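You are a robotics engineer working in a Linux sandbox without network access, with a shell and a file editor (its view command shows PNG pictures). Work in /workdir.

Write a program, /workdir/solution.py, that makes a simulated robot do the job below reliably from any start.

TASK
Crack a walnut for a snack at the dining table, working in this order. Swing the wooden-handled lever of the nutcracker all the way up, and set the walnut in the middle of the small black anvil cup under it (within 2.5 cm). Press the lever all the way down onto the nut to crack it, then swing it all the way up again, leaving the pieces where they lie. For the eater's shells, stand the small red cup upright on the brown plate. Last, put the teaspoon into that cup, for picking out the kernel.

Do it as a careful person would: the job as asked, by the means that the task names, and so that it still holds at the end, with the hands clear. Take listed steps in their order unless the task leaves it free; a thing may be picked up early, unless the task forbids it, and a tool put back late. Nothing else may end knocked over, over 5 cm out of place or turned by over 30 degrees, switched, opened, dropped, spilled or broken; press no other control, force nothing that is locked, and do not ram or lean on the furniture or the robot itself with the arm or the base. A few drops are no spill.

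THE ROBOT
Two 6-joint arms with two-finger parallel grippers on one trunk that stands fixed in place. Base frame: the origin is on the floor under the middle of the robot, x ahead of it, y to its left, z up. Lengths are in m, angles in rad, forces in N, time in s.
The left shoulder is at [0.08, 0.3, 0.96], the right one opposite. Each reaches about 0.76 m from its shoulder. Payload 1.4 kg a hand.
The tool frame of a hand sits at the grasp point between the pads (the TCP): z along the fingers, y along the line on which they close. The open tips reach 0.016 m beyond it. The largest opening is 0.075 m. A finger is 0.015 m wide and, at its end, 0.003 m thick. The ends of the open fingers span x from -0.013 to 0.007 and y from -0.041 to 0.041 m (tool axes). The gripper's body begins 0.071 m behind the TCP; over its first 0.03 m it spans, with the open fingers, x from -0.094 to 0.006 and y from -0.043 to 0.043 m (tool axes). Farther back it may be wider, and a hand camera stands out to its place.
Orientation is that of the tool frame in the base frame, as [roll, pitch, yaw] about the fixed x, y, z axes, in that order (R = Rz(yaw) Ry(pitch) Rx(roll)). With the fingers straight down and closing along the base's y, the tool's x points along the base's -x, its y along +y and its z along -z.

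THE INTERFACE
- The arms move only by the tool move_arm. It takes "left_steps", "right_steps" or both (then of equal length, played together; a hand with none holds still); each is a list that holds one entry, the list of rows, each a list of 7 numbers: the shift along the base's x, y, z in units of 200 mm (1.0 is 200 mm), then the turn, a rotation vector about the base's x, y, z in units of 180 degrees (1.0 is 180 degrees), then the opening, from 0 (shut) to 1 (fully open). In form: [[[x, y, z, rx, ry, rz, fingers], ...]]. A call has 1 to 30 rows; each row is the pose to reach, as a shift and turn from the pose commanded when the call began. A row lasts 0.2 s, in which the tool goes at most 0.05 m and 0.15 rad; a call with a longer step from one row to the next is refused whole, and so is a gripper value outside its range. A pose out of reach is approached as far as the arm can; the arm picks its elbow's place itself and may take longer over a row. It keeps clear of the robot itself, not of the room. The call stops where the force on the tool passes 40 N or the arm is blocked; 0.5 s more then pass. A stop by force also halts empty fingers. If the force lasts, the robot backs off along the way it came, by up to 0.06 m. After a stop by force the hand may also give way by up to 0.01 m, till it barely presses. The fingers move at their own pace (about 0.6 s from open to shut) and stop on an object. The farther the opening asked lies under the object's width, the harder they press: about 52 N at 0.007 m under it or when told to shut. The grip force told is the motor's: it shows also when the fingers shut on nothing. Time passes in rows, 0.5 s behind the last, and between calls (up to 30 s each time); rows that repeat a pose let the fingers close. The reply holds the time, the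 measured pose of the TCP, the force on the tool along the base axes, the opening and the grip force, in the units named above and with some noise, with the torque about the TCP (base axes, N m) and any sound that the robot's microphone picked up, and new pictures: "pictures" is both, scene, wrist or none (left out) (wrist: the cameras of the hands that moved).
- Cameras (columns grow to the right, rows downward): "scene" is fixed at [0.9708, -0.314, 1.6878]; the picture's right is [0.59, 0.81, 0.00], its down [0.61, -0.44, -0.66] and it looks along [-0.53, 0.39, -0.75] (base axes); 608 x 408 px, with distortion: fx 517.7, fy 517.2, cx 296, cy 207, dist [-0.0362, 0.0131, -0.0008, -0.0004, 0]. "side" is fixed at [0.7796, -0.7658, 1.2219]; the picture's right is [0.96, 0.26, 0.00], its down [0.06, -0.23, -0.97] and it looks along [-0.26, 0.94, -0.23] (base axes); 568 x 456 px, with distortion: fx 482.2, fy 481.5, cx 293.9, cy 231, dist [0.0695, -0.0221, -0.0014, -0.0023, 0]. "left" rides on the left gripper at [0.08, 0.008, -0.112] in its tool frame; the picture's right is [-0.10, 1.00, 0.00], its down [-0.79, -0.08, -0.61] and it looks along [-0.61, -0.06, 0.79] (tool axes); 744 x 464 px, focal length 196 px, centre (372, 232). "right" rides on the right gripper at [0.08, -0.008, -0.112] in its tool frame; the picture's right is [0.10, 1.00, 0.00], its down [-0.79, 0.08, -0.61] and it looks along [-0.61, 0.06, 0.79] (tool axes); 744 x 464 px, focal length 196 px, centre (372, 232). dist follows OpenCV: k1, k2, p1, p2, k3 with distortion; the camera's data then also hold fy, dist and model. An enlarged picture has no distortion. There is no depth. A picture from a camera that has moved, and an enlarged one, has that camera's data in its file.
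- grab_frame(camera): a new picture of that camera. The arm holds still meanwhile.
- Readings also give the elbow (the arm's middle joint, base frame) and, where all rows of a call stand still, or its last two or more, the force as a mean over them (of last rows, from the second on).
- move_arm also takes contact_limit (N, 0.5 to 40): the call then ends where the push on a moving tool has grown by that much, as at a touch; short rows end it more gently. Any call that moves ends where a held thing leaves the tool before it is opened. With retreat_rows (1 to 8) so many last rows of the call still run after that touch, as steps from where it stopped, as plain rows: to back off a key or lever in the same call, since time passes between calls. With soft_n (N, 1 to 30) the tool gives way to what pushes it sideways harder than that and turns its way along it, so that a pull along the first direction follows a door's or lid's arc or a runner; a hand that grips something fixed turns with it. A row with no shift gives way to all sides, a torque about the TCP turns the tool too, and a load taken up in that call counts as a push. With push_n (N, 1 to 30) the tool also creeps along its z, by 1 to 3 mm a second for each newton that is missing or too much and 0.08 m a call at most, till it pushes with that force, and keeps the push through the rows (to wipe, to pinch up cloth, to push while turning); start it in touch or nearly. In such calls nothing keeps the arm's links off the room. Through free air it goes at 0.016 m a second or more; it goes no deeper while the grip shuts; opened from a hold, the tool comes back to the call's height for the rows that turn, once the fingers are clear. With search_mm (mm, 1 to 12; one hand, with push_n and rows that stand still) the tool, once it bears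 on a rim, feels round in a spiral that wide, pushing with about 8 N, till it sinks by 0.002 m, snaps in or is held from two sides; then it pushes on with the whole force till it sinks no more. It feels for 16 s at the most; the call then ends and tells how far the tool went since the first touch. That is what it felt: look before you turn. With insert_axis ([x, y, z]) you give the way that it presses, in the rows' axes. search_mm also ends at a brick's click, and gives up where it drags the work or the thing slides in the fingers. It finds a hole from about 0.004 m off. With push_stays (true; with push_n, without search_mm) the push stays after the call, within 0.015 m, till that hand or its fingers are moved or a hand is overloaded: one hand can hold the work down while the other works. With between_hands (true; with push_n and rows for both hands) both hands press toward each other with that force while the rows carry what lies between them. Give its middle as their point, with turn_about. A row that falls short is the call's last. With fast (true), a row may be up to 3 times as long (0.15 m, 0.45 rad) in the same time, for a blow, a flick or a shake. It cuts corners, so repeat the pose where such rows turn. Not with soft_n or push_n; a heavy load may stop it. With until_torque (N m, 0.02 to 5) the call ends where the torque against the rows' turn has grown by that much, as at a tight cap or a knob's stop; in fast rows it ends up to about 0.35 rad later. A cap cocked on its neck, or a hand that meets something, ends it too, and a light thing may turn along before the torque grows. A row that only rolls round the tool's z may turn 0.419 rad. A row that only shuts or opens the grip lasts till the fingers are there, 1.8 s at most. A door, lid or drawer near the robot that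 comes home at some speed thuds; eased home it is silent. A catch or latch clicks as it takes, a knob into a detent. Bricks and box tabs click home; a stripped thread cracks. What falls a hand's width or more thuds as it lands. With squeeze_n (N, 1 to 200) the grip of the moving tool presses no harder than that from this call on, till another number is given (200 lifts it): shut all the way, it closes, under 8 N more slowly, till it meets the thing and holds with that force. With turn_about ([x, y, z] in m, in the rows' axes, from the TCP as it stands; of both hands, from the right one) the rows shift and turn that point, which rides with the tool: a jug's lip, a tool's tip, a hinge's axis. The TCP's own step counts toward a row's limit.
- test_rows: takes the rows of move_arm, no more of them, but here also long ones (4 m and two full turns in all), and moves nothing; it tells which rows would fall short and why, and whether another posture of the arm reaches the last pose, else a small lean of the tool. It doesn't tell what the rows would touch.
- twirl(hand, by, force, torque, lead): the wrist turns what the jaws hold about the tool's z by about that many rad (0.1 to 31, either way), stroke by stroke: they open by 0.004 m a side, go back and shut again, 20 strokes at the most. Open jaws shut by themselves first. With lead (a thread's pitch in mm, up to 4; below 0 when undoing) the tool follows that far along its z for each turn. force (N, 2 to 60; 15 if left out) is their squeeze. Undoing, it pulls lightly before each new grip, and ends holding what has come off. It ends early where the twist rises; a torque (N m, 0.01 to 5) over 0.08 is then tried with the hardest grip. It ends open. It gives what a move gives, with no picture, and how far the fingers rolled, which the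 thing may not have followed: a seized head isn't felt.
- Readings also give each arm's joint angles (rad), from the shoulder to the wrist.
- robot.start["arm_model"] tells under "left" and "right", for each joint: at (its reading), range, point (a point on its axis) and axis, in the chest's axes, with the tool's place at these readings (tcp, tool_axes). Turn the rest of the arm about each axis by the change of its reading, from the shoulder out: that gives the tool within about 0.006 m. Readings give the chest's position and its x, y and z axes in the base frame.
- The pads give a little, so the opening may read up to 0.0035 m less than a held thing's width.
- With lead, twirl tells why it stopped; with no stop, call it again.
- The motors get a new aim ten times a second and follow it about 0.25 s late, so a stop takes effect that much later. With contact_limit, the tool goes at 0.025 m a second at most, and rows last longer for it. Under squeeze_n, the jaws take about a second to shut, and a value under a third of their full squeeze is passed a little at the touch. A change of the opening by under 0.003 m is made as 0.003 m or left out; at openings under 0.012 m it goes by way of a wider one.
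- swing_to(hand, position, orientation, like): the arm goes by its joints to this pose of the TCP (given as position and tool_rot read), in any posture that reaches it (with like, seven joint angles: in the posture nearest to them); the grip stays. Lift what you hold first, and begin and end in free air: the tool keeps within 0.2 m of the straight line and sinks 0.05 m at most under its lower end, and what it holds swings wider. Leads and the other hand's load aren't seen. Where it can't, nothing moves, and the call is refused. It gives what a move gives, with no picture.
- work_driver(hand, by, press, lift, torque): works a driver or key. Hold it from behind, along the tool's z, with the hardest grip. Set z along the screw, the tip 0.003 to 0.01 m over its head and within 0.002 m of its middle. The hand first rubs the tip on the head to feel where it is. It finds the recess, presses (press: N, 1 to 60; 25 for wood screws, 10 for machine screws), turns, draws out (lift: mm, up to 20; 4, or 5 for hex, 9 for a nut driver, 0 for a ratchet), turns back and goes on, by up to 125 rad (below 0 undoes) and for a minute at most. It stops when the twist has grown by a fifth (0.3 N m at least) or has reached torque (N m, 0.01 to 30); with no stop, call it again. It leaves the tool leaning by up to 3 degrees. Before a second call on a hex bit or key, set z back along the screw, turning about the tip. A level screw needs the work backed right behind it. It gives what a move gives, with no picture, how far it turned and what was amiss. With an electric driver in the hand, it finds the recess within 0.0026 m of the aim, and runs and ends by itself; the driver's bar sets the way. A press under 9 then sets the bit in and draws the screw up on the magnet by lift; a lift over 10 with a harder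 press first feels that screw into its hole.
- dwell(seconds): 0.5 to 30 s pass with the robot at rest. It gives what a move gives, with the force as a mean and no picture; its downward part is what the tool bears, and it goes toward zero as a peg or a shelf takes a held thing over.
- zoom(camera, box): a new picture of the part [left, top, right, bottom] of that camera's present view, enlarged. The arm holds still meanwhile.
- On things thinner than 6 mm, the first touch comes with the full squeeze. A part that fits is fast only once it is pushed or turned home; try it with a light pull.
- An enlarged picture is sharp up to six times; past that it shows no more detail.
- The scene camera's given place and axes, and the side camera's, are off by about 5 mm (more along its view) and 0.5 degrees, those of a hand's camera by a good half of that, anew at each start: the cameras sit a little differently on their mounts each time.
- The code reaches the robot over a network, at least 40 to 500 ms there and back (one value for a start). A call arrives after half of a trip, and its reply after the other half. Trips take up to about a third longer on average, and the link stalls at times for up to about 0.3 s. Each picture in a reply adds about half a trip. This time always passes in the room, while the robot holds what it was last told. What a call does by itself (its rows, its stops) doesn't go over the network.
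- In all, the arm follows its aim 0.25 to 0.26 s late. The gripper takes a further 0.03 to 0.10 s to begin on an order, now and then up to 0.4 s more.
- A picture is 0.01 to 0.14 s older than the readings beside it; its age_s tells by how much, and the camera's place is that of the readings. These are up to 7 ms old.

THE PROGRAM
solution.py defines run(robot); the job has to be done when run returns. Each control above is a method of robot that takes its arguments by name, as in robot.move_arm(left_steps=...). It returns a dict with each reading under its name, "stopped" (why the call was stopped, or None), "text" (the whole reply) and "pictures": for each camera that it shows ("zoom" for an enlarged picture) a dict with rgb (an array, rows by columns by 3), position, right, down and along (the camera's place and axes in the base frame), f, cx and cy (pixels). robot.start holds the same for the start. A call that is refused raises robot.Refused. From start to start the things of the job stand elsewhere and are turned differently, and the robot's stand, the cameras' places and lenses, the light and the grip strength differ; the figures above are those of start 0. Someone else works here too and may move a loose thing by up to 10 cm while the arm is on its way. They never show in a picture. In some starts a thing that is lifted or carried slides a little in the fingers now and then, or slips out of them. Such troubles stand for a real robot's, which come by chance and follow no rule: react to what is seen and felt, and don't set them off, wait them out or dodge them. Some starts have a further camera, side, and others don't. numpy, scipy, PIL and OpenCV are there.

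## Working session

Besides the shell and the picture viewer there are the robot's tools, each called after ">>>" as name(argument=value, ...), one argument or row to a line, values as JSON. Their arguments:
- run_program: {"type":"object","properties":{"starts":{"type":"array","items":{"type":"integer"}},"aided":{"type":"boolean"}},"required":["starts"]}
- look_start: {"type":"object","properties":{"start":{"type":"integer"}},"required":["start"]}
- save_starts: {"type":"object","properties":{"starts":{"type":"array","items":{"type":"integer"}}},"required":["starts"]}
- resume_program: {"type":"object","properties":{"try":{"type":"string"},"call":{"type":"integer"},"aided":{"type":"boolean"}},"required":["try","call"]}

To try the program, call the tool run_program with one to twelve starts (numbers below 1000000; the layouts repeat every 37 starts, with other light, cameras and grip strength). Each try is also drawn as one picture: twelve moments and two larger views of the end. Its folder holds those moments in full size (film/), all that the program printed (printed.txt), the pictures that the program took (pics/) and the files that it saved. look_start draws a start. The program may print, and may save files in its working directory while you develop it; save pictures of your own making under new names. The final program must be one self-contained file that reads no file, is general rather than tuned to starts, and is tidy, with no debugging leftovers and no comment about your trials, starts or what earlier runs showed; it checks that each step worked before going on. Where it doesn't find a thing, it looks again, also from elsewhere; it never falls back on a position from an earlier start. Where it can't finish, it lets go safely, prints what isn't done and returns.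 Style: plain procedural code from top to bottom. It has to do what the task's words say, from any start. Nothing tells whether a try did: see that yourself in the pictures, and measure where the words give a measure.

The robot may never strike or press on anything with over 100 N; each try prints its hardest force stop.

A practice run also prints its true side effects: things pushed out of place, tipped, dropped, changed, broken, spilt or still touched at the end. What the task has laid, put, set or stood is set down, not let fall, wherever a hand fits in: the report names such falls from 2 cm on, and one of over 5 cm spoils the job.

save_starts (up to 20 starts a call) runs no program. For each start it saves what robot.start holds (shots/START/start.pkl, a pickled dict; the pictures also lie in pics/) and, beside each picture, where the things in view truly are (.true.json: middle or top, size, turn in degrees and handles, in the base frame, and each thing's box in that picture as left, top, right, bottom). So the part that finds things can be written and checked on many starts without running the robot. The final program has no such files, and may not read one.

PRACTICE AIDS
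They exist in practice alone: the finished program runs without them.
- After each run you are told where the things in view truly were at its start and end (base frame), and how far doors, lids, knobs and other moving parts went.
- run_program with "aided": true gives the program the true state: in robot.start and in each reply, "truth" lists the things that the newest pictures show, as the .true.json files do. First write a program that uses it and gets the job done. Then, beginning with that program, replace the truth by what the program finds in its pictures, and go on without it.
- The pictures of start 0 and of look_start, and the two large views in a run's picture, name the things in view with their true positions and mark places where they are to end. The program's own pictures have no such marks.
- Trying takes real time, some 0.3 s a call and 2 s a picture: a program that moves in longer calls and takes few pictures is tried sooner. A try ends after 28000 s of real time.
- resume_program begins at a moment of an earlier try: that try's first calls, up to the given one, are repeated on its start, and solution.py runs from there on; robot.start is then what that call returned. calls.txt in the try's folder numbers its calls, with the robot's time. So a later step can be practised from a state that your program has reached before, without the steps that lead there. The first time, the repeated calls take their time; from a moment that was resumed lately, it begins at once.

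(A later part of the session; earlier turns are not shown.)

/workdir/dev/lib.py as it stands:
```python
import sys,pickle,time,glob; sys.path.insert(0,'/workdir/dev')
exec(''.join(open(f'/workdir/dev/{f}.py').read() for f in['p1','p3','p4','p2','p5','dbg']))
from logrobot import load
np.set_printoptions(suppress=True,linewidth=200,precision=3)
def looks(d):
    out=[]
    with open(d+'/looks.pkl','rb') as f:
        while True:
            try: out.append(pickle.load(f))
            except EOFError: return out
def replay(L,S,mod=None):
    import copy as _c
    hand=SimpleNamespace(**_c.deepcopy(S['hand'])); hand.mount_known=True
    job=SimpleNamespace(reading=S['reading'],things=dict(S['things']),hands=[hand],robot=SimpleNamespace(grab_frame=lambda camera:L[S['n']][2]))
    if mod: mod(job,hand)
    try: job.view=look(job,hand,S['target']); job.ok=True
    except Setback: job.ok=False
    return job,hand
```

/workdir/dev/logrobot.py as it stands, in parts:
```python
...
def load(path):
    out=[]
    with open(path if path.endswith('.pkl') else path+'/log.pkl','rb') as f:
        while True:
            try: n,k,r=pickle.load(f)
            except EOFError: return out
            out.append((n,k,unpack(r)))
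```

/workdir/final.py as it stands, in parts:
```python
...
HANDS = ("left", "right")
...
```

```bash
cd /workdir/dev; cat > t2.py <<'E'
from lib import *
import logrobot; logrobot.unpack=lambda r:r
for d in sys.argv[1:]:
    L=load('/workdir/runs/'+d); print(d); T={}
    for i,(n,k,r) in enumerate(L):
        if not isinstance(r,dict) or 'right_wrist_force' not in r: continue
        T.update({t['name']:t for t in r.get('truth') or []})
        if T['walnut']['centre'][2]<0: print('   cracked',i); break
        for h in HANDS:
          if r[h+'_wrist_force'][2]>27 or r.get('stopped'):
            print('  ',i,r[h+'_wrist_force'],r[h+'_moment'],r[h+'_position'],T['nutcracker lever']['now'],T['nutcracker lever']['centre'][2],((np.array(T['walnut']['centre'])-T['nutcracker anvil']['top'])*1e3).round(),T['walnut']['yaw'],T['walnut']['tilt'],T['lever nutcracker']['tilt'],T['nutcracker anvil']['top'][2],(r['stopped'] or '')[60:78])
E
python t2.py 023_start3 023_start7 023_start8 023_start35
```

```text
023_start3
   119 [3.8, 0.0, 27.5] [-0.13, -0.06, -0.1] [0.5957, -0.2421, 0.7829] 7.2 0.812 [-1.  5. 14.] 77.0 15 0 0.79 
   146 [1.6, 0.2, 31.0] [-0.12, -0.14, -0.04] [0.5954, -0.2425, 0.7808] 7.4 0.811 [-1.  6. 14.] 81.0 16 0 0.79 
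   173 [9.5, 1.4, 28.3] [-0.05, 0.4, 0.03] [0.5975, -0.244, 0.7662] 7.2 0.812 [-1.  6. 14.] 83.0 16 0 0.79 
   201 [0.1, -0.3, -0.3] [-0.01, 0.01, 0.05] [0.202, 0.4013, 0.9694] 6.3 0.815 [-1.  6. 15.] 85.0 16 0 0.79  its limit at 46 N
   201 [-6.4, 0.2, 5.1] [0.06, 0.03, 0.13] [0.6052, -0.2412, 0.7856] 6.3 0.815 [-1.  6. 15.] 85.0 16 0 0.79  its limit at 46 N
   228 [0.9, 0.9, 30.6] [-0.13, -0.19, 0.02] [0.5928, -0.2385, 0.7806] 7.3 0.811 [ 0.  6. 14.] 85.0 15 0 0.79 
   229 [-0.6, -0.1, -1.2] [0.01, 0.01, 0.0] [0.2021, 0.4013, 0.9693] 6.1 0.815 [ 0.  6. 15.] 86.0 16 0 0.79 its limit at 40 N 
   229 [-14.1, -0.4, 5.1] [0.01, -0.42, 0.0] [0.5999, -0.237, 0.7989] 6.1 0.815 [ 0.  6. 15.] 86.0 16 0 0.79 its limit at 40 N 
   cracked 230
023_start7
   124 [0.2, 0.2, 27.6] [-0.05, -0.44, -0.04] [0.5023, 0.0683, 0.7874] 7.1 0.812 [ 0.  7. 14.] 94.0 16 0 0.79 
   152 [-1.0, 1.9, 30.3] [-0.25, -0.42, -0.13] [0.5015, 0.07, 0.7837] 7.3 0.811 [ 0.  7. 14.] 94.0 16 0 0.79 
   180 [0.0, 0.4, 33.8] [-0.29, -0.39, -0.22] [0.5002, 0.0687, 0.7838] 7.4 0.811 [ 0.  7. 14.] 93.0 17 0 0.79 
   cracked 184
023_start8
   118 [-2.9, -0.1, 28.0] [0.01, -0.23, -0.04] [0.5989, -0.1929, 0.7836] 7.2 0.812 [-1.  2. 13.] -132.0 18 0 0.79 
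   145 [3.1, 0.8, 31.7] [-0.11, -0.18, -0.12] [0.5994, -0.1945, 0.7791] 7.4 0.811 [-1.  2. 13.] -134.0 18 0 0.79 
   171 [0.0, -0.6, 1.1] [-0.01, 0.02, -0.03] [0.2013, 0.4009, 0.9693] 6.3 0.815 [ 0.  2. 14.] -135.0 18 0 0.79 manded pose is now
   171 [-10.2, -0.6, 5.0] [-0.23, 0.2, -0.05] [0.6083, -0.1916, 0.8015] 6.3 0.815 [ 0.  2. 14.] -135.0 18 0 0.79 manded pose is now
   196 [-5.8, 0.3, 31.8] [-0.05, -0.33, -0.02] [0.5929, -0.1914, 0.7783] 7.4 0.811 [ 0.  2. 13.] -137.0 18 0 0.79 
   197 [-0.7, 0.3, 0.0] [-0.03, -0.02, -0.03] [0.2013, 0.401, 0.9693] 6.0 0.815 [ 0.  2. 14.] -137.0 18 0 0.79 its limit at 40 N 
   197 [-15.3, -2.3, 5.4] [0.04, -0.37, 0.05] [0.5994, -0.1888, 0.7982] 6.0 0.815 [ 0.  2. 14.] -137.0 18 0 0.79 its limit at 40 N 
   cracked 198
023_start35
   149 [2.0, 0.6, 29.3] [-0.03, 0.21, -0.01] [0.5898, -0.1928, 0.7867] 6.9 0.813 [ 3.  6. 14.] 60.0 16 0 0.79 
   176 [4.6, 1.1, 32.6] [-0.01, 0.08, 0.02] [0.5908, -0.1926, 0.7853] 7.0 0.812 [ 2.  6. 14.] 60.0 17 0 0.79 
   203 [-0.2, 0.6, 0.4] [0.01, 0.0, 0.0] [0.1996, 0.4015, 0.9704] 5.9 0.816 [ 2.  6. 15.] 60.0 16 0 0.79 manded pose is now
   203 [-12.3, -2.7, 5.7] [0.07, -0.34, -0.03] [0.5994, -0.1893, 0.809] 5.9 0.816 [ 2.  6. 15.] 60.0 16 0 0.79 manded pose is now
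   226 [2.1, 0.5, 30.1] [-0.05, 0.43, -0.05] [0.594, -0.1931, 0.775] 6.9 0.813 [ 2.  6. 14.] 59.0 17 0 0.79 
   227 [-0.2, -1.0, -0.2] [0.02, -0.02, 0.01] [0.1996, 0.4015, 0.9704] 6.0 0.815 [ 2.  6. 15.] 59.0 16 0 0.79  its limit at 40 N
   227 [-13.9, -1.6, 8.9] [0.02, -0.23, 0.03] [0.6016, -0.1889, 0.7909] 6.0 0.815 [ 2.  6. 15.] 59.0 16 0 0.79  its limit at 40 N
   250 [-1.4, 1.2, 33.8] [-0.33, 0.3, -0.2] [0.5877, -0.1938, 0.7854] 7.1 0.812 [ 2.  6. 14.] 59.0 17 0 0.79 
   251 [-0.3, -0.5, -0.9] [0.0, -0.02, 0.01] [0.1996, 0.4015, 0.9704] 6.1 0.815 [ 2.  6. 15.] 59.0 16 0 0.79  its limit at 41 N
   251 [-12.7, -1.2, 9.4] [0.02, -0.25, -0.01] [0.5984, -0.1909, 0.7916] 6.1 0.815 [ 2.  6. 15.] 59.0 16 0 0.79  its limit at 41 N
   275 [2.7, 1.8, 28.2] [0.05, 0.47, 0.0] [0.5872, -0.1957, 0.7713] 6.8 0.813 [ 2.  6. 14.] 58.0 17 0 0.79 
   276 [-1.0, -1.1, -0.2] [0.06, -0.01, -0.01] [0.1997, 0.4014, 0.9704] 6.0 0.815 [ 2.  6. 15.] 58.0 16 0 0.79  its limit at 40 N
   276 [-14.1, -1.4, 8.1] [-0.01, -0.33, 0.01] [0.5938, -0.1911, 0.7895] 6.0 0.815 [ 2.  6. 15.] 58.0 16 0 0.79  its limit at 40 N
   298 [1.7, 0.5, 30.4] [-0.16, 0.4, 0.0] [0.5813, -0.1942, 0.7807] 6.9 0.813 [ 3.  6. 14.] 57.0 17 0 0.79 
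   299 [-0.4, 0.0, -0.3] [0.03, -0.03, 0.03] [0.1996, 0.4015, 0.9704] 6.0 0.815 [ 3.  6. 15.] 57.0 16 0 0.79  its limit at 40 N
   299 [-13.5, -1.4, 8.8] [0.03, -0.31, -0.03] [0.5908, -0.1908, 0.7906] 6.0 0.815 [ 3.  6. 15.] 57.0 16 0 0.79  its limit at 40 N
   321 [-0.7, 0.5, 27.2] [-0.3, 0.4, -0.23] [0.5779, -0.194, 0.7903] 6.8 0.813 [ 2.  6. 14.] 57.0 16 0 0.79 
   322 [2.9, 0.5, 28.5] [-0.04, 0.49, -0.04] [0.5806, -0.1948, 0.7715] 6.9 0.813 [ 3.  6. 14.] 56.0 17 0 0.79 
   323 [-0.3, -0.1, 0.8] [-0.05, -0.01, 0.0] [0.1997, 0.4014, 0.9704] 6.0 0.815 [ 3.  6. 15.] 56.0 16 0 0.79  its limit at 42 N
   323 [-14.7, -2.5, 7.8] [-0.04, -0.29, 0.05] [0.5867, -0.1908, 0.7884] 6.0 0.815 [ 3.  6. 15.] 56.0 16 0 0.79  its limit at 42 N
   346 [3.4, 1.7, 28.6] [-0.33, 0.28, -0.13] [0.5772, -0.1978, 0.7747] 6.9 0.813 [ 3.  6. 14.] 56.0 17 0 0.79 
   347 [-0.2, -0.3, -0.3] [0.02, 0.0, 0.01] [0.1997, 0.4014, 0.9704] 6.0 0.815 [ 3.  6. 15.] 56.0 17 0 0.79  its limit at 40 N
   347 [-12.8, 0.1, 8.6] [-0.08, -0.33, 0.03] [0.5824, -0.1924, 0.792] 6.0 0.815 [ 3.  6. 15.] 56.0 17 0 0.79  its limit at 40 N
   370 [-2.0, 0.4, 31.0] [-0.16, 0.17, 0.19] [0.5773, -0.1919, 0.7789] 7.0 0.812 [ 3.  6. 14.] 56.0 17 0 0.79 
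   371 [0.9, -0.3, -0.5] [0.02, 0.01, 0.01] [0.1996, 0.4016, 0.9704] 5.9 0.815 [ 3.  6. 15.] 55.0 17 0 0.79 its limit at 64 N 
   371 [-10.9, -2.8, 5.3] [0.11, -0.37, 0.1] [0.5846, -0.1905, 0.7863] 5.9 0.815 [ 3.  6. 15.] 55.0 17 0 0.79 its limit at 64 N 
   cracked 372
```

```bash
cd /workdir && wc -l dev/*.py && cat dev/p1.py
```

```text
   67 dev/dbg.py
   31 dev/det.py
   28 dev/dims.py
    4 dev/ed.py
    9 dev/f2.py
   23 dev/fake.py
   38 dev/fing.py
   21 dev/hy.py
   21 dev/jo.py
   18 dev/lib.py
   35 dev/logrobot.py
   17 dev/mont.py
   17 dev/ov.py
  382 dev/p1.py
  155 dev/p2.py
    4 dev/p2t.py
  264 dev/p3.py
  130 dev/p4.py
  213 dev/p5.py
    7 dev/plan0.py
   13 dev/plan1.py
   42 dev/sim.py
   23 dev/stiff.py
   11 dev/t.py
   11 dev/t2.py
   22 dev/t3.py
   11 dev/tab.py
   10 dev/tr.py
  102 dev/v0.py
   34 dev/wr.py
   27 dev/x1.py
   22 dev/x2.py
   14 dev/x3.py
   19 dev/x4.py
 1845 total
"""Crack a walnut, stand the red cup on the plate and put the teaspoon into it.

Every thing is modelled as a few convex solids. Their outlines, fitted to the
edges in a picture, tell where the things are and, in a hand's picture, how far
that hand truly is from its reading. The same solids serve to choose grips and
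ways that touch nothing. Poses are 4 x 4 matrices in the base frame.
"""
import itertools
from collections import namedtuple
from copy import copy
from operator import itemgetter
from types import SimpleNamespace

import cv2
import numpy as np
from numpy.linalg import inv, norm
from scipy.spatial import ConvexHull
from scipy.spatial.transform import Rotation

DEG = np.pi / 180
HANDS = ("left", "right")
TABLE_Z = 0.76
WORK_AREA = np.array([[0.25, -0.5], [0.85, 0.7]])
FULL_OPEN = 0.075
ROUNDS = 18  # of looking and then doing the next open step
STIFFNESS = (80, 80, 80, 80, 10, 10, 10)  # of the joints, N m per rad

# The nutcracker, from the middle of its board's underside.
PIVOT = (0, 0.095, 0.074)
ANVIL = (0, 0.047, 0.030)
HANDLE_MIDDLE, HANDLE_END = 0.25, 0.266  # from the pivot
LEVER_DOWN, LEVER_LEVEL, LEVER_UP = 10 * DEG, -4 * DEG, -75 * DEG
LEVER_OPENING = 0.044
PRESS_FORCES = (27.1, 30, 33, 36, 39, 44, 52)

WALNUT_HEIGHT = 0.0145  # of its middle, when it lies
PLATE_FLOOR = 0.006
CUP_FLOOR, CUP_HEIGHT, CUP_WALL_RADIUS = 0.007, 0.045, 0.039
SPOON_TIP = (0.07, 0, 0.005)

# How far a thing may be from where it was seen: mm along, and degrees about, its own axes.
UNITS = np.repeat([0.001, DEG], 3)
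SPREADS = {name: UNITS * spread for name, spread in {
    "nutcracker": (4, 4, 0, 0, 0, 4), "lever": (0, 0, 0, 2, 0, 0), "plate": (4, 4, 0, 0, 0, 0),
    "cup": (4, 4, 0, 0, 0, 0), "spoon": (4, 4, 0, 0, 0, 5), "walnut": (4, 4, 0, 0, 0, 30)}.items()}

Solid = namedtuple("Solid", "shade corners planes hollow")
Hold = namedtuple("Hold", "radius low high")
first = itemgetter(0)


class Setback(Exception):
    """Something did not go as planned."""


# ---------------------------------------------------------------- geometry

def shift(x=0.0, y=0.0, z=0.0):
    pose = np.eye(4)
    pose[:3, 3] = x, y, z
    return pose


def turn(x=0.0, y=0.0, z=0.0):
    """The turn by a rotation vector."""
    pose = np.eye(4)
    pose[:3, :3] = cv2.Rodrigues(np.array([x, y, z], float))[0]
    return pose


def carry(pose, points):
    """Points given in the frame of a pose, in the frame outside it."""
    return np.asarray(points) @ pose[:3, :3].T + pose[:3, 3]


def nudged(pose, change):
    """A pose shifted along, and turned on the spot about, the base's axes."""
    return shift(*pose[:3, 3] + change[:3]) @ turn(*change[3:]) @ shift(*-pose[:3, 3]) @ pose


def difference(start, end):
    """The change that nudges one pose into another."""
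    rotation = Rotation.from_matrix(end[:3, :3] @ start[:3, :3].T)
    return np.append(end[:3, 3] - start[:3, 3], rotation.as_rotvec())


def raised(pose, height):
    return shift(z=height) @ pose


def backed_off(pose, distance):
    return pose @ shift(z=-distance)


def heading(pose):
    return np.arctan2(pose[1, 0], pose[0, 0])


def solid(shade, corners, hollow=False):
    """A convex solid; a hollow one is open at the top."""
    planes = np.unique(ConvexHull(corners).equations.round(6), axis=0)
    return Solid(shade, np.asarray(corners), planes, hollow)


def lathe(profile, sides=28):
    """Corners of a body turned about z from (radius, height) pairs."""
    angles = np.arange(sides) * 2 * np.pi / sides
    return np.array([(r * np.cos(a), r * np.sin(a), z) for r, z in profile for a in angles])


def block(low, high, bevel=0.001):
    signs = np.array(list(itertools.product((-1, 1), repeat=3)))
    half = np.subtract(high, low) / 2
    return np.vstack([signs * (half - bevel * (1 - axis)) for axis in np.eye(3)]) + low + half


def bar(radius, start, end):
    """Corners of a round bar along -y."""
    return carry(turn(x=90 * DEG), lathe([(radius, start), (radius, end)], 14))


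def hand_shape(opening):
    """The fingers and the gripper's body as its own camera sees them."""
    finger = np.array([
        (0.0065, 0, 0.0145), (0.0065, 0.002, 0.0145), (-0.009, 0, 0.013),
        (0.0065, 0.006, -0.018), (-0.067, 0, -0.064), (0.0065, 0, -0.07),
        (0.0065, 0.022, -0.057), (0.0065, 0.022, -0.07)]) + (0, opening / 2, 0)
    solids = [solid("grey", piece * (1, side, 1))
              for side in (-1, 1) for piece in (finger[:6], finger[3:])]
    return solids + [solid(None, block((-0.094, -0.07, -0.11), (0.008, 0.07, -0.064))),
                     solid(None, block((-0.08, -0.04, -0.2), (-0.008, 0.04, -0.11)))]


BALL = lathe([(np.cos(a), np.sin(a)) for a in np.linspace(-1.35, 1.35, 9)], 16)
SHAPES = {
    "nutcracker": [
        solid("brown", block((-0.06, -0.125, 0), (0.06, 0.125, 0.02), 0.0025)),
        solid("black", block((-0.015, 0.08, 0.02), (0.015, 0.11, 0.078))),
        solid("black", lathe([(0.022, -0.0098), (0.022, 0.003), (0.02, 0.005)]) + ANVIL)],
    "lever": [
        solid("black", bar(0.006, 0, 0.2)),
        solid("black", lathe([(0.014, -0.011), (0.014, -0.005)], 14) + (0, -0.048, 0)),
        solid("wood", bar(0.0113, 0.2, 0.279))],
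    "plate": [solid("glaze", lathe([(0.056, 0), (0.0995, 0.021), (0.0995, 0.023)], 48), True)],
    "cup": [solid("red", lathe([(0.039, 0), (0.044, 0.022), (0.045, CUP_HEIGHT)]), True)],
    "walnut": [solid("shell", BALL * (0.019, 0.0158, 0.0155))],
    "spoon": [
        solid("steel", lathe([(0.6, 0.001), (1, 0.0062)], 20) * (0.0212, 0.014, 1) + (0.0485, 0, 0)),
        solid("steel", [(x, side * y, z - depth) for side in (-1, 1) for depth in (0, 0.002)
                        for x, y, z in ((0.028, 0.002, 0.006), (-0.07, 0.0043, 0.003))])],
}


def corners_of(name, pose):
    return carry(pose, np.vstack([part.corners for part in SHAPES[name]]))


def lever_pose(nutcracker, angle):
    return nutcracker @ shift(*PIVOT) @ turn(x=angle)


def lever_angle(things):
    return np.arctan2(things["lever"][2, 1], things["lever"][2, 2])


def leaning_spoon(yaw, slope, roll):
    """The spoon's pose in the cup's frame when its tip is on the floor, at the wall."""
    return (turn(z=yaw) @ shift(0.028, 0, CUP_FLOOR + 0.002)
            @ turn(y=slope) @ turn(x=roll) @ inv(shift(*SPOON_TIP)))


def lying_at(things, name, spots):
    """Where a thing is when it lies at these x and y: on the table, the plate or the nutcracker."""
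    points = np.column_stack([spots, np.full(len(spots), TABLE_Z + WALNUT_HEIGHT * (name == "walnut"))])
    if name in ("cup", "spoon", "walnut"):
        radius = norm(spots - things["plate"][:2, 3], axis=1)
        local = carry(inv(things["nutcracker"]), points)[:, :2]
        points[:, 2] += np.interp(radius, (0.057, 0.068, 0.1), (PLATE_FLOOR, 0.017, 0.024), right=0)
        points[:, 2] += 0.02 * np.all(abs(local) < (0.06, 0.125), axis=1)
        points[:, 2] += 0.01 * (norm(local - ANVIL[:2], axis=1) < 0.02)
    return points


# ------------------------------------------------------ outlines in pictures

def make_view(picture):
    """A picture's camera, its Lab colours and their slopes."""
    lab = cv2.cvtColor(picture["rgb"].astype(np.float32) / 255, cv2.COLOR_RGB2Lab)
    pose = shift(*picture["position"])
    axes = np.column_stack([picture[axis] for axis in ("right", "down", "along")])
    pose[:3, :3] = Rotation.from_matrix(axes).as_matrix()
    return SimpleNamespace(pose=pose, f=picture["f"], size=np.array(lab.shape[1::-1]),
                           centre=np.array([picture["cx"], picture["cy"]]) - 0.5,
                           lab=lab, slopes=colour_slopes(lab, 0.8))


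def colour_slopes(lab, blur):
    smooth = cv2.GaussianBlur(lab, (0, 0), blur)
    return cv2.Sobel(smooth, -1, 1, 0) * blur / 8, cv2.Sobel(smooth, -1, 0, 1) * blur / 8


def project(view, points):
    local = carry(inv(view.pose), points)
    return local[..., :2] / np.maximum(local[..., 2:], 1e-3) * view.f + view.centre


def pixels_per_metre(view, points):
    return view.f / np.maximum(carry(inv(view.pose), points)[..., 2], 0.02)


def read_pixels(image, pixels):
    """The image at a table (rows by columns by 2) of places; zero outside it."""
    return cv2.remap(image, pixels.astype(np.float32), None, cv2.INTER_LINEAR)


def edge_strength(slope_x, slope_y, normals):
    """How much faster the colour changes along the normals than across them."""
    nx, ny = normals[..., :1], normals[..., 1:]
    along = norm(slope_x * nx + slope_y * ny, axis=-1)
    across = norm(slope_x * ny - slope_y * nx, axis=-1)
    return along, np.maximum(along - 1.5 * across, 0) / (along + 1.5)


def ray_entry(part, eye, points):
    """Where rays meet a solid, as shares of the way to the points; inf if they miss."""
    rate = (points - eye) @ part.planes[:, :3].T + 1e-12
    share = -(part.planes[:, :3] @ eye + part.planes[:, 3]) / rate
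    inward = np.where(rate < 0, share, 0)
    enter, leave = inward.max(axis=1), np.where(rate > 0, share, np.inf).min(axis=1)
    through_opening = part.hollow & (part.planes[inward.argmax(axis=1), 2] > 0.99)
    return np.where(enter < leave, np.where(through_opening, leave, enter), np.inf)


def silhouette(view, corners):
    """Points along a convex solid's outline, and its outward normals in the picture."""
    depth = carry(inv(view.pose), corners)[:, 2:] - 0.01
    ahead = depth[:, 0] > 0
    if not ahead.any():
        return np.zeros((0, 3)), np.zeros((0, 2))
    share = depth[ahead, None] / (depth[ahead, None] - depth[~ahead])
    cut = corners[ahead, None] * (1 - share) + corners[~ahead] * share
    corners = np.vstack([corners[ahead], cut.reshape(-1, 3)])
    pixels = project(view, corners)
    ring = cv2.convexHull(pixels.astype(np.float32), returnPoints=False)[:, 0]
    ring = np.append(ring, ring[0])
    run = np.append(0, np.cumsum(norm(np.diff(corners[ring], axis=0), axis=1)))
    step = max(0.002, 2 / pixels_per_metre(view, corners.mean(axis=0)))
    at = np.arange(step / 2, run[-1], step)
    points = np.column_stack([np.interp(at, run, axis) for axis in corners[ring].T])
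    normals = np.diff(pixels[ring], axis=0)[np.searchsorted(run, at) - 1, ::-1] * (1, -1)
    return points, normals / norm(normals, axis=1, keepdims=True)


def outline(view, names, poses, shapes):
    """The points and normals of some things' outlines that show among the other things."""
    all_points, all_normals = [np.zeros((0, 3))], [np.zeros((0, 2))]
    for name, part in [(name, part) for name in names for part in shapes[name] if part.shade]:
        points, normals = silhouette(view, carry(poses[name], part.corners))
        pixels = project(view, points)
        shown = np.all((pixels > 4) & (pixels < view.size - 5), axis=1)
        points, normals = points[shown], normals[shown]
        beside = points + normals @ view.pose[:3, :2].T * 2 / pixels_per_metre(view, points)[:, None]
        shown = np.ones(len(points), bool)
        for owner, pose in poses.items():
            eye, ends = carry(inv(pose), view.pose[:3, 3]), carry(inv(pose), beside)
            for other in shapes[owner]:
                if other is not part:
                    entry = ray_entry(other, eye, ends)
                    shown &= np.isinf(entry) if other.shade == part.shade else entry > 1 - 5 / view.f
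        all_points.append(points[shown])
        all_normals.append(normals[shown])
    return np.vstack(all_points), np.vstack(all_normals)


def nearest_edges(view, points, normals, window):
    """For each outline point: pixels to the likeliest edge along its normal, and a weight."""
    steps = np.linspace(-1, 1, 33) * (window[:, None] + 1)
    pixels = project(view, points)[:, None] + steps[..., None] * normals[:, None]
    slopes = [read_pixels(slope, pixels) for slope in view.slopes]
    along, clarity = edge_strength(*slopes, normals[:, None])
    peak = (along >= np.roll(along, 1, axis=1)) & (along > np.roll(along, -1, axis=1))
    peak[:, [0, -1]] = False
    merit = peak * clarity * along ** 0.3 * np.exp(-0.6 * (steps / window[:, None]) ** 2)
    best = np.arange(len(points)), merit.argmax(axis=1)
    return steps[best], np.clip(4 * clarity[best] - 0.6, 0, 1) * peak[best]


def fit(view, poses, spreads, windows=(5, 3, 2), shapes=SHAPES, riders=()):
    """Moves things, each within its spread along and about its own axes, onto their edges.

    With riders, the first of them carries the camera and the others with it.
    Changes poses and view in place. Gives, for each thing, the share of its
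    shown outline that lies on an edge, and the number of points shown.
    """
    names = list(spreads)
    spread = np.concatenate([spreads[name] for name in names]) + 1e-7
    moved = np.zeros(len(spread))
    for window in windows:
        rows, support = [], {}
        for name in poses:
            points, normals = outline(view, [name], poses, shapes)
            support[name] = 0.0, 0
            if name in riders[:1] or not len(points):
                continue
            scale = pixels_per_metre(view, points)
            unit = np.maximum(1, 0.0008 * scale)
            gap, weight = nearest_edges(view, points, normals, window * unit)
            support[name] = np.mean(weight * (abs(gap) < 1.3 * unit)), len(points)
            off_axis = np.sum(normals * (project(view, points) - view.centre), axis=1) / view.f
            push = np.column_stack([normals, -off_axis]) @ view.pose[:3, :3].T * (scale / unit)[:, None]
            slope = np.zeros((len(points), len(names), 6))
            for index, mover in enumerate(names):
                sign = (mover == name) - (mover in riders[:1] and name not in riders)
                local = sign * push @ poses[mover][:3, :3]
                slope[:, index] = np.hstack([local, np.cross(carry(inv(poses[mover]), points), local)])
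            rows.append((slope.reshape(len(points), -1), gap / unit, weight))
        if not rows:
            break
        slope, gap, weight = (np.concatenate(column) for column in zip(*rows))
        step = np.zeros(len(spread))
        for tolerance in np.geomspace(window, 1, 6):
            trusted = slope.T * weight / (1 + ((slope @ step - gap) / tolerance) ** 2) ** 2 / 4
            step = np.linalg.solve(trusted @ slope + np.diag(spread ** -2),
                                   trusted @ gap - moved / spread ** 2)
        moved += step
        for name, change in zip(names, step.reshape(-1, 6)):
            motion = poses[name] @ shift(*change[:3]) @ turn(*change[3:]) @ inv(poses[name])
            move_along(view, poses, motion, riders if name in riders[:1] else [name], name in riders[:1])
    return support


def move_along(view, poses, motion, names, with_camera):
    for name in names:
        poses[name] = motion @ poses[name]
    if with_camera:
        view.pose = motion @ view.pose


def edge_maps(view, reach):
    """For twelve directions, how clear an edge lies within reach of each pixel."""
    slopes = colour_slopes(view.lab, max(0.8, reach / 3))
    spot = cv2.getStructuringElement(cv2.MORPH_ELLIPSE, (2 * int(reach + 0.6) + 1,) * 2)
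    edges = np.array([cv2.dilate(edge_strength(*slopes, np.float32([np.cos(a), np.sin(a)]))[1], spot)
                      for a in np.arange(12) * 15 * DEG])
    edges[:, [0, -1]] = edges[:, :, [0, -1]] = 0
    return edges


def edge_scores(view, edges, points, normals, motions):
    """How well an outline lies on edges after each of many motions."""
    few = np.linspace(0, len(points) - 1, 64).astype(int)
    lanes = np.round(np.arctan2(normals[few, 1], normals[few, 0]) / (15 * DEG)).astype(int) % 12
    pixels = project(view, points[few] @ motions[:, :3, :3].transpose(0, 2, 1) + motions[:, None, :3, 3])
    pixels = np.clip(pixels + 0.5, 0, view.size - 1).astype(int)
    return edges[lanes, pixels[..., 1], pixels[..., 0]].mean(axis=1)


def align(view, poses, mover, spread, watched, shapes=SHAPES, riders=()):
    """Fits one thing that may be far off, from the guesses that best suit the watched outlines."""
    with_camera = mover in riders[:1]
    points, normals = outline(view, watched, poses, shapes)
    if not len(points):
        return
    draws = np.random.default_rng(0).normal(size=(15000, 6)) * np.sign(spread)
    draws[0] = 0
    motions = np.tile(np.eye(4), (len(draws), 1, 1))
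    motions[:, :3, 3] = (draws * spread)[:, :3]
    motions[:, :3, :3] = Rotation.from_rotvec((draws * spread)[:, 3:]).as_matrix()
    motions = poses[mover] @ motions @ inv(poses[mover])
    scores = edge_scores(view, edge_maps(view, 3), points, normals, motions)
    trials = []
    for index in [0, *np.argsort(-scores)[:6]]:
        trial_view, trial = copy(view), dict(poses)
        motion = inv(motions[index]) if with_camera else motions[index]
        move_along(trial_view, trial, motion, riders if with_camera else [mover], with_camera)
        support = fit(trial_view, trial, {mover: spread}, (7, 4, 3, 2), shapes, riders)
        shares, counts = np.transpose([support[name] for name in watched])
        strayed = norm(difference(np.eye(4), inv(poses[mover]) @ trial[mover]) / np.maximum(spread, UNITS))
        merit = shares @ counts / max(counts.sum(), 0.8 * len(points)) - 0.012 * strayed
        trials.append((merit, trial_view.pose, trial))
    _, view.pose, best = max(trials, key=first)
    poses.update(best)
```

```bash
cd /workdir && cat dev/p3.py
```

```text
# ------------------------------------------------------------------ the arms

def tool_turn(yaw, tilt, lean=0.0):
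    """Fingers down and headed at yaw, tilted ahead about the closing line, leaning left."""
    return turn(z=yaw) @ turn(x=lean) @ turn(y=np.pi - tilt)


def read_pose(job, hand):
    pose = shift(*job.reading[hand.name + "_position"])
    pose[:3, :3] = Rotation.from_euler("xyz", job.reading[hand.name + "_tool_rot"]).as_matrix()
    return pose


def true_pose(job, hand):
    return nudged(read_pose(job, hand), hand.error)


def width(job, hand):
    return job.reading[hand.name + "_gripper_width"]


def posture(hand, pose):
    """Azimuth, pitch, swivel and roll for a tool pose, and the angle to spare in the joints."""
    wrist = carry(pose, (-0.044, 0, -0.166)) - (0.06, 0.3 * hand.side, 0.96)
    azimuth = np.arctan2(wrist[1], wrist[0])
    local = turn(z=-azimuth) @ pose
    pitch, swivel = np.arctan2(local[0, 2], -local[2, 2]), np.arcsin(local[1, 2])
    roll = np.arctan2(-local[1, 0], local[1, 1])
    out = norm(wrist[:2]) - 0.02 - 0.074 * np.sin(pitch)
    up = wrist[2] + 0.074 * np.cos(pitch)
    stretch = np.hypot(out, up) / 0.516
    forearm = np.arctan2(out, up) + np.arccos(min(stretch, 1))
    spare = min(6 * (0.985 - stretch), stretch - 0.25, 1.5 - abs(2.9 - pitch - forearm),
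                1.3 - abs(swivel), 2.0 - abs(roll))
    return np.array([azimuth, pitch, swivel, roll]), spare


def joints_spare(hand, poses):
    return min(posture(hand, nudged(pose, -hand.error))[1] for pose in poses)


def line(hand, start, end, step):
    """Poses along a straight line, turning the way that the wrist's joints can."""
    before, after = posture(hand, start)[0], posture(hand, end)[0]
    way = end[:3, 3] - start[:3, 3]
    count = 1 + int(max(norm(way) / step, abs(after - before).sum() / 0.14))
    poses = []
    for share in np.linspace(0, 1, count + 1)[1:]:
        azimuth, pitch, swivel, roll = before + share * (after - before)
        poses.append(shift(*start[:3, 3] + share * way) @ turn(z=azimuth) @ turn(y=-pitch)
                     @ turn(x=swivel) @ turn(z=roll) @ turn(y=np.pi))
    return poses


def send(job, hand, aims, **options):
    """Commands poses, as the arm reads them, one a row."""
    for index in range(0, len(aims), 30):
        part = aims[index:index + 30]
        rows = [[*(difference(hand.aim, aim) / np.repeat([0.2, np.pi], 3)).tolist(),
                 float(min(hand.opening / FULL_OPEN, 1))] for aim in part]
        job.reading = job.robot.move_arm(**{hand.name + "_steps": [rows]}, **options)
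        stopped = job.reading["stopped"]
        hand.aim = read_pose(job, hand) if stopped else part[-1]
        dbg_reply(job, hand)  #D
        if hand.held and width(job, hand) < HANDLING[hand.held].thinnest:
            stopped, hand.held = "the %s slipped out" % hand.held, None
        if stopped:
            raise Setback(stopped)


def move(job, hand, stations, step=0.01):
    """Takes the hand through true poses on straight lines."""
    aims = [hand.aim]
    for station in stations:
        aims += line(hand, aims[-1], nudged(station, -hand.error), step)
    send(job, hand, aims[1:])


def settle(job, hand, goal, tolerance=0.0015):
    """Moves to a pose close by and makes up for friction, but does not lean on what it touches."""
    move(job, hand, [goal])
    for gain in (0.9, 1, 1.3, 1.5, 1.5, 0):
        missing = difference(true_pose(job, hand), goal)
        dbg('  settle', missing[:3] * 1e3, missing[3:] / DEG, job.reading[hand.name + '_wrist_force'], level=2)  #D
        if -missing[:3] @ job.reading[hand.name + "_wrist_force"] > 10 * norm(missing[:3]):
            dbg('  TOUCH', missing[:3] * 1e3, job.reading[hand.name + '_wrist_force'])  #D
            move(job, hand, [true_pose(job, hand)])
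            break
        if not gain or not tolerance < norm(missing[:3]) < 0.025 or norm(missing[3:]) > 0.09:
            break
        send(job, hand, [nudged(hand.aim, gain * missing)] * 2)
    dbg('  settled', difference(true_pose(job, hand), goal)[:3] * 1e3, job.reading[hand.name + '_wrist_force'])  #D
    if norm(missing[:3]) > 0.012:
        raise Setback("the %s hand met something on its way" % hand.name)


def set_fingers(job, hand, opening, squeeze=200):
    hand.opening = opening
    send(job, hand, [hand.aim] * 3, squeeze_n=squeeze)
    dbg('fingers', opening, width(job, hand) * 1e3, job.reading[hand.name + '_finger_force'])  #D


def press_down(job, hand, force):
    """Aims each soft joint so far beyond its place that the hand pushes straight down."""
    model, pose = job.robot.start["arm_model"][hand.name], read_pose(job, hand)
    actual = aimed = shift(*job.reading["chest position"])
    for angle, at, point, axis, stiffness in zip(job.reading[hand.name + "_joint angles"], model["at"],
                                                 np.array(model["point"]), np.array(model["axis"]), STIFFNESS):
        torque = np.cross(pose[:3, 3] - carry(actual, point), (0, 0, -force)) @ actual[:3, :3] @ axis
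        actual = actual @ shift(*point) @ turn(*axis * (angle - at)) @ shift(*-point)
        aimed = aimed @ shift(*point) @ turn(*axis * (angle - at + torque / stiffness)) @ shift(*-point)
    aims = line(hand, hand.aim, aimed @ inv(actual) @ pose, 0.008)
    send(job, hand, aims + aims[-1:] * 2)


# ------------------------------------------------------------ free ways

def hand_balls(opening):
    """Balls (x, y, z, radius) in the tool's frame that cover the hand, its camera and wrist."""
    ribs = np.array([
        (0.005, 0.0015, 0.014, 0.002), (0.003, 0.003, -0.018, 0.003), (-0.004, 0.011, -0.061, 0.011),
        (-0.04, 0.009, -0.063, 0.009), (-0.085, 0.009, -0.066, 0.011), (-0.056, 0.005, -0.047, 0.006),
        (-0.03, 0.003, -0.018, 0.003), (-0.009, 0.0015, 0.013, 0.002), (-0.012, 0.004, -0.024, 0.004),
        (-0.03, 0.009, -0.056, 0.009)]) + (0, opening / 2, 0, 0)
    finger = np.linspace(ribs[:-1], ribs[1:], 3, endpoint=False).reshape(-1, 4)
    body = [(x, y, -0.082, 0.012)
            for x in (-0.076, -0.052, -0.028, -0.004) for y in (-0.034, -0.011, 0.011, 0.034)]
    behind = [(-0.044, 0, -0.12, 0.035), (-0.044, 0, -0.175, 0.06), (-0.044, 0, -0.24, 0.055),
              (0.086, 0, -0.12, 0.018), (0.045, 0, -0.125, 0.012)]
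    return np.vstack([finger, finger * (1, -1, 1, 1), body, behind])


def held_balls(name, grip):
    corners = corners_of(name, grip)[::3]
    return np.column_stack([corners, np.zeros(len(corners))])


def clearance(things, poses, balls, skip=()):
    """The least gap between balls riding on any of these poses and the table or a thing."""
    centres = np.vstack([carry(pose, balls[:, :3]) for pose in poses])
    radii = np.tile(balls[:, 3], len(poses))
    least = 0.05 if "table" in skip else min(0.05, np.min(centres[:, 2] - radii) - TABLE_Z)
    for name, pose in things.items():
        if name in skip:
            continue
        local = carry(inv(pose), centres)
        for part in SHAPES[name]:
            to_box = norm(local - local.clip(part.corners.min(axis=0), part.corners.max(axis=0)), axis=1)
            near = to_box - radii < least
            if near.any():
                to_planes = (local[near] @ part.planes[:, :3].T + part.planes[:, 3]).max(axis=1)
                least = min(least, np.min(np.maximum(to_planes, to_box[near]) - radii[near]))
    return least


def ways_between(hand, start, goal):
    """Lists of stations to a goal: the straight way, then ways ever farther back and higher up."""
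    yield [goal]
    direct = [start, *line(hand, start, goal, 0.02)]
    pairs = itertools.product(*[
        [(back + rise, end[:3, 3] + (-min(back, end[0, 3] - 0.2), 0, rise))
         for back in (0, 0.06, 0.12, 0.2) for rise in (0, 0.012, 0.025, 0.05, 0.09, 0.15)] for end in (start, goal)])
    ranked = [(cost + more + 2 * max(here[2], there[2]), here, there) for (cost, here), (more, there) in pairs]
    for _, *positions in sorted(ranked, key=first):
        for turned in (0, len(direct) // 3):
            yield [shift(*position - pose[:3, 3]) @ pose
                   for position, pose in zip(positions, (direct[turned], direct[-1 - turned]))] + [goal]


def travel(job, hand, goal):
    """Goes to a pose by the lowest and shortest way that keeps clear of everything."""
    start, things = true_pose(job, hand), job.things
    bodies = [(hand_balls(max(hand.opening, width(job, hand))), 0.025)]
    if hand.held:
        bodies.append((held_balls(hand.held, hand.grip), 0.012))
    wanted = [min(gap, clearance(things, [start, goal], balls) - 0.002) for balls, gap in bodies]
    best, best_way = -np.inf, None
    for way in ways_between(hand, start, goal):
        poses = sum((line(hand, a, b, 0.012) for a, b in zip([start] + way, way)), [])
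        if joints_spare(hand, poses) < min(0, joints_spare(hand, [start, goal])) - 0.05:
            continue
        spare = min(clearance(things, poses, balls) - gap for (balls, _), gap in zip(bodies, wanted))
        if spare > best:
            best, best_way = spare, way
        if best >= 0:
            break
    dbg('travel', hand.name, goal[:3, 3] * 1e3, 'way', [w[:3, 3] * 1e3 for w in best_way[:-1]] if best_way else None, best * 1e3)  #D
    if best < -0.012:
        raise Setback("the %s hand has no free way" % hand.name)
    move(job, hand, best_way, 0.012 if hand.held else 0.028)


def park(job):
    """Takes the hands out of the view; a loaded one back over the place that its load came from."""
    for hand in job.hands:
        goal = shift(0.2, 0.4 * hand.side, 0.97) @ tool_turn(35 * DEG * hand.side, 0)
        if hand.held:
            goal = raised(hand.taken_from @ inv(hand.grip), 0.03)
        if norm(difference(true_pose(job, hand), goal)[:3]) > 0.03:
            travel(job, hand, goal)


# ------------------------------------------------------- looking from a hand

def hand_view(job, hand, picture):
    """The view of a hand's camera, placed where that camera is believed to be."""
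    view = make_view(picture)
    view.pose = true_pose(job, hand) @ hand.mount_error @ inv(read_pose(job, hand)) @ view.pose
    return view


def measure_mount(job, hand):
    """Finds how the camera sits on the hand from the outline of the open fingers."""
    picture = job.robot.zoom(camera=hand.name, box=[222, 170, 522, 357])["pictures"]["zoom"]
    pose = true_pose(job, hand)
    poses = {"hand": pose}
    support = fit(hand_view(job, hand, picture), poses, {"hand": [0.004] * 3 + [0] * 3},
                  (8, 6, 4, 2, 2), {"hand": hand_shape(width(job, hand))})
    dbg('mount', hand.name, (inv(poses["hand"]) @ pose)[:3, 3] * 1e3, support)  #D
    if support["hand"][0] > 0.5:
        hand.mount_error = inv(poses["hand"]) @ pose @ hand.mount_error
        hand.mount_known = True


def look(job, hand, target=None):
    """Measures the hand's true pose, its load and the things round it in a picture from that hand."""
    if not hand.mount_known and width(job, hand) > 0.07:
        measure_mount(job, hand)
    view = hand_view(job, hand, job.robot.grab_frame(camera=hand.name)["pictures"][hand.name])
    poses = dict(job.things)
    spreads = {name: SPREADS[name] for name in poses if name != "nutcracker"}
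    spreads["hand"] = np.repeat([0.006, 1.5 * DEG] if hand.error.any() else [0.013, 3 * DEG], 3)
    poses["hand"] = true_pose(job, hand)
    shapes = {**SHAPES, "hand": hand_shape(width(job, hand))}
    riders = ["hand"]
    dbg_state(job, hand, view, poses, target)  #D
    if hand.held:
        riders.append("load")
        poses["load"] = shift(*poses["hand"][:3, 3] - view.pose[:3, 3]) @ view.pose
        seat = inv(poses["load"]) @ poses["hand"] @ hand.grip
        shapes["load"] = [solid(part.shade, carry(seat, part.corners)) for part in SHAPES[hand.held]]
        spreads["load"] = HANDLING[hand.held].play * UNITS
        align(view, poses, "load", spreads["load"], ["load"], shapes, riders)
    marks = [name for name in job.things if name != target or name == "nutcracker"]
    if len(outline(view, marks, poses, shapes)[0]) < 100:
        marks = list(job.things)
    align(view, poses, "hand", spreads["hand"], marks, shapes, riders)
    if target in spreads:
        align(view, poses, target, 2 * spreads[target], [target], shapes, riders)
    support = fit(view, poses, spreads, (5, 3, 2, 2), shapes, riders)
    error = difference(read_pose(job, hand), poses["hand"])
    dbg('look', hand.name, error[:3] * 1e3, error[3:] / DEG, support)  #D
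    dbg_view(job, view, poses, shapes)  #D
    seen = [name for name, (share, count) in support.items() if share > 0.42 and count > 12]
    if target and target not in seen:
        raise Setback("the %s is not where it was seen before" % target)
    hand.error = error
    job.things.update({name: poses[name] for name in seen if name not in riders})
    if "load" in seen:
        dbg('  regrip', difference(hand.grip, inv(poses["hand"]) @ poses["load"] @ seat) * np.repeat([1e3, 1 / DEG], 3))  #D
        hand.grip = inv(poses["hand"]) @ poses["load"] @ seat
    return view
```

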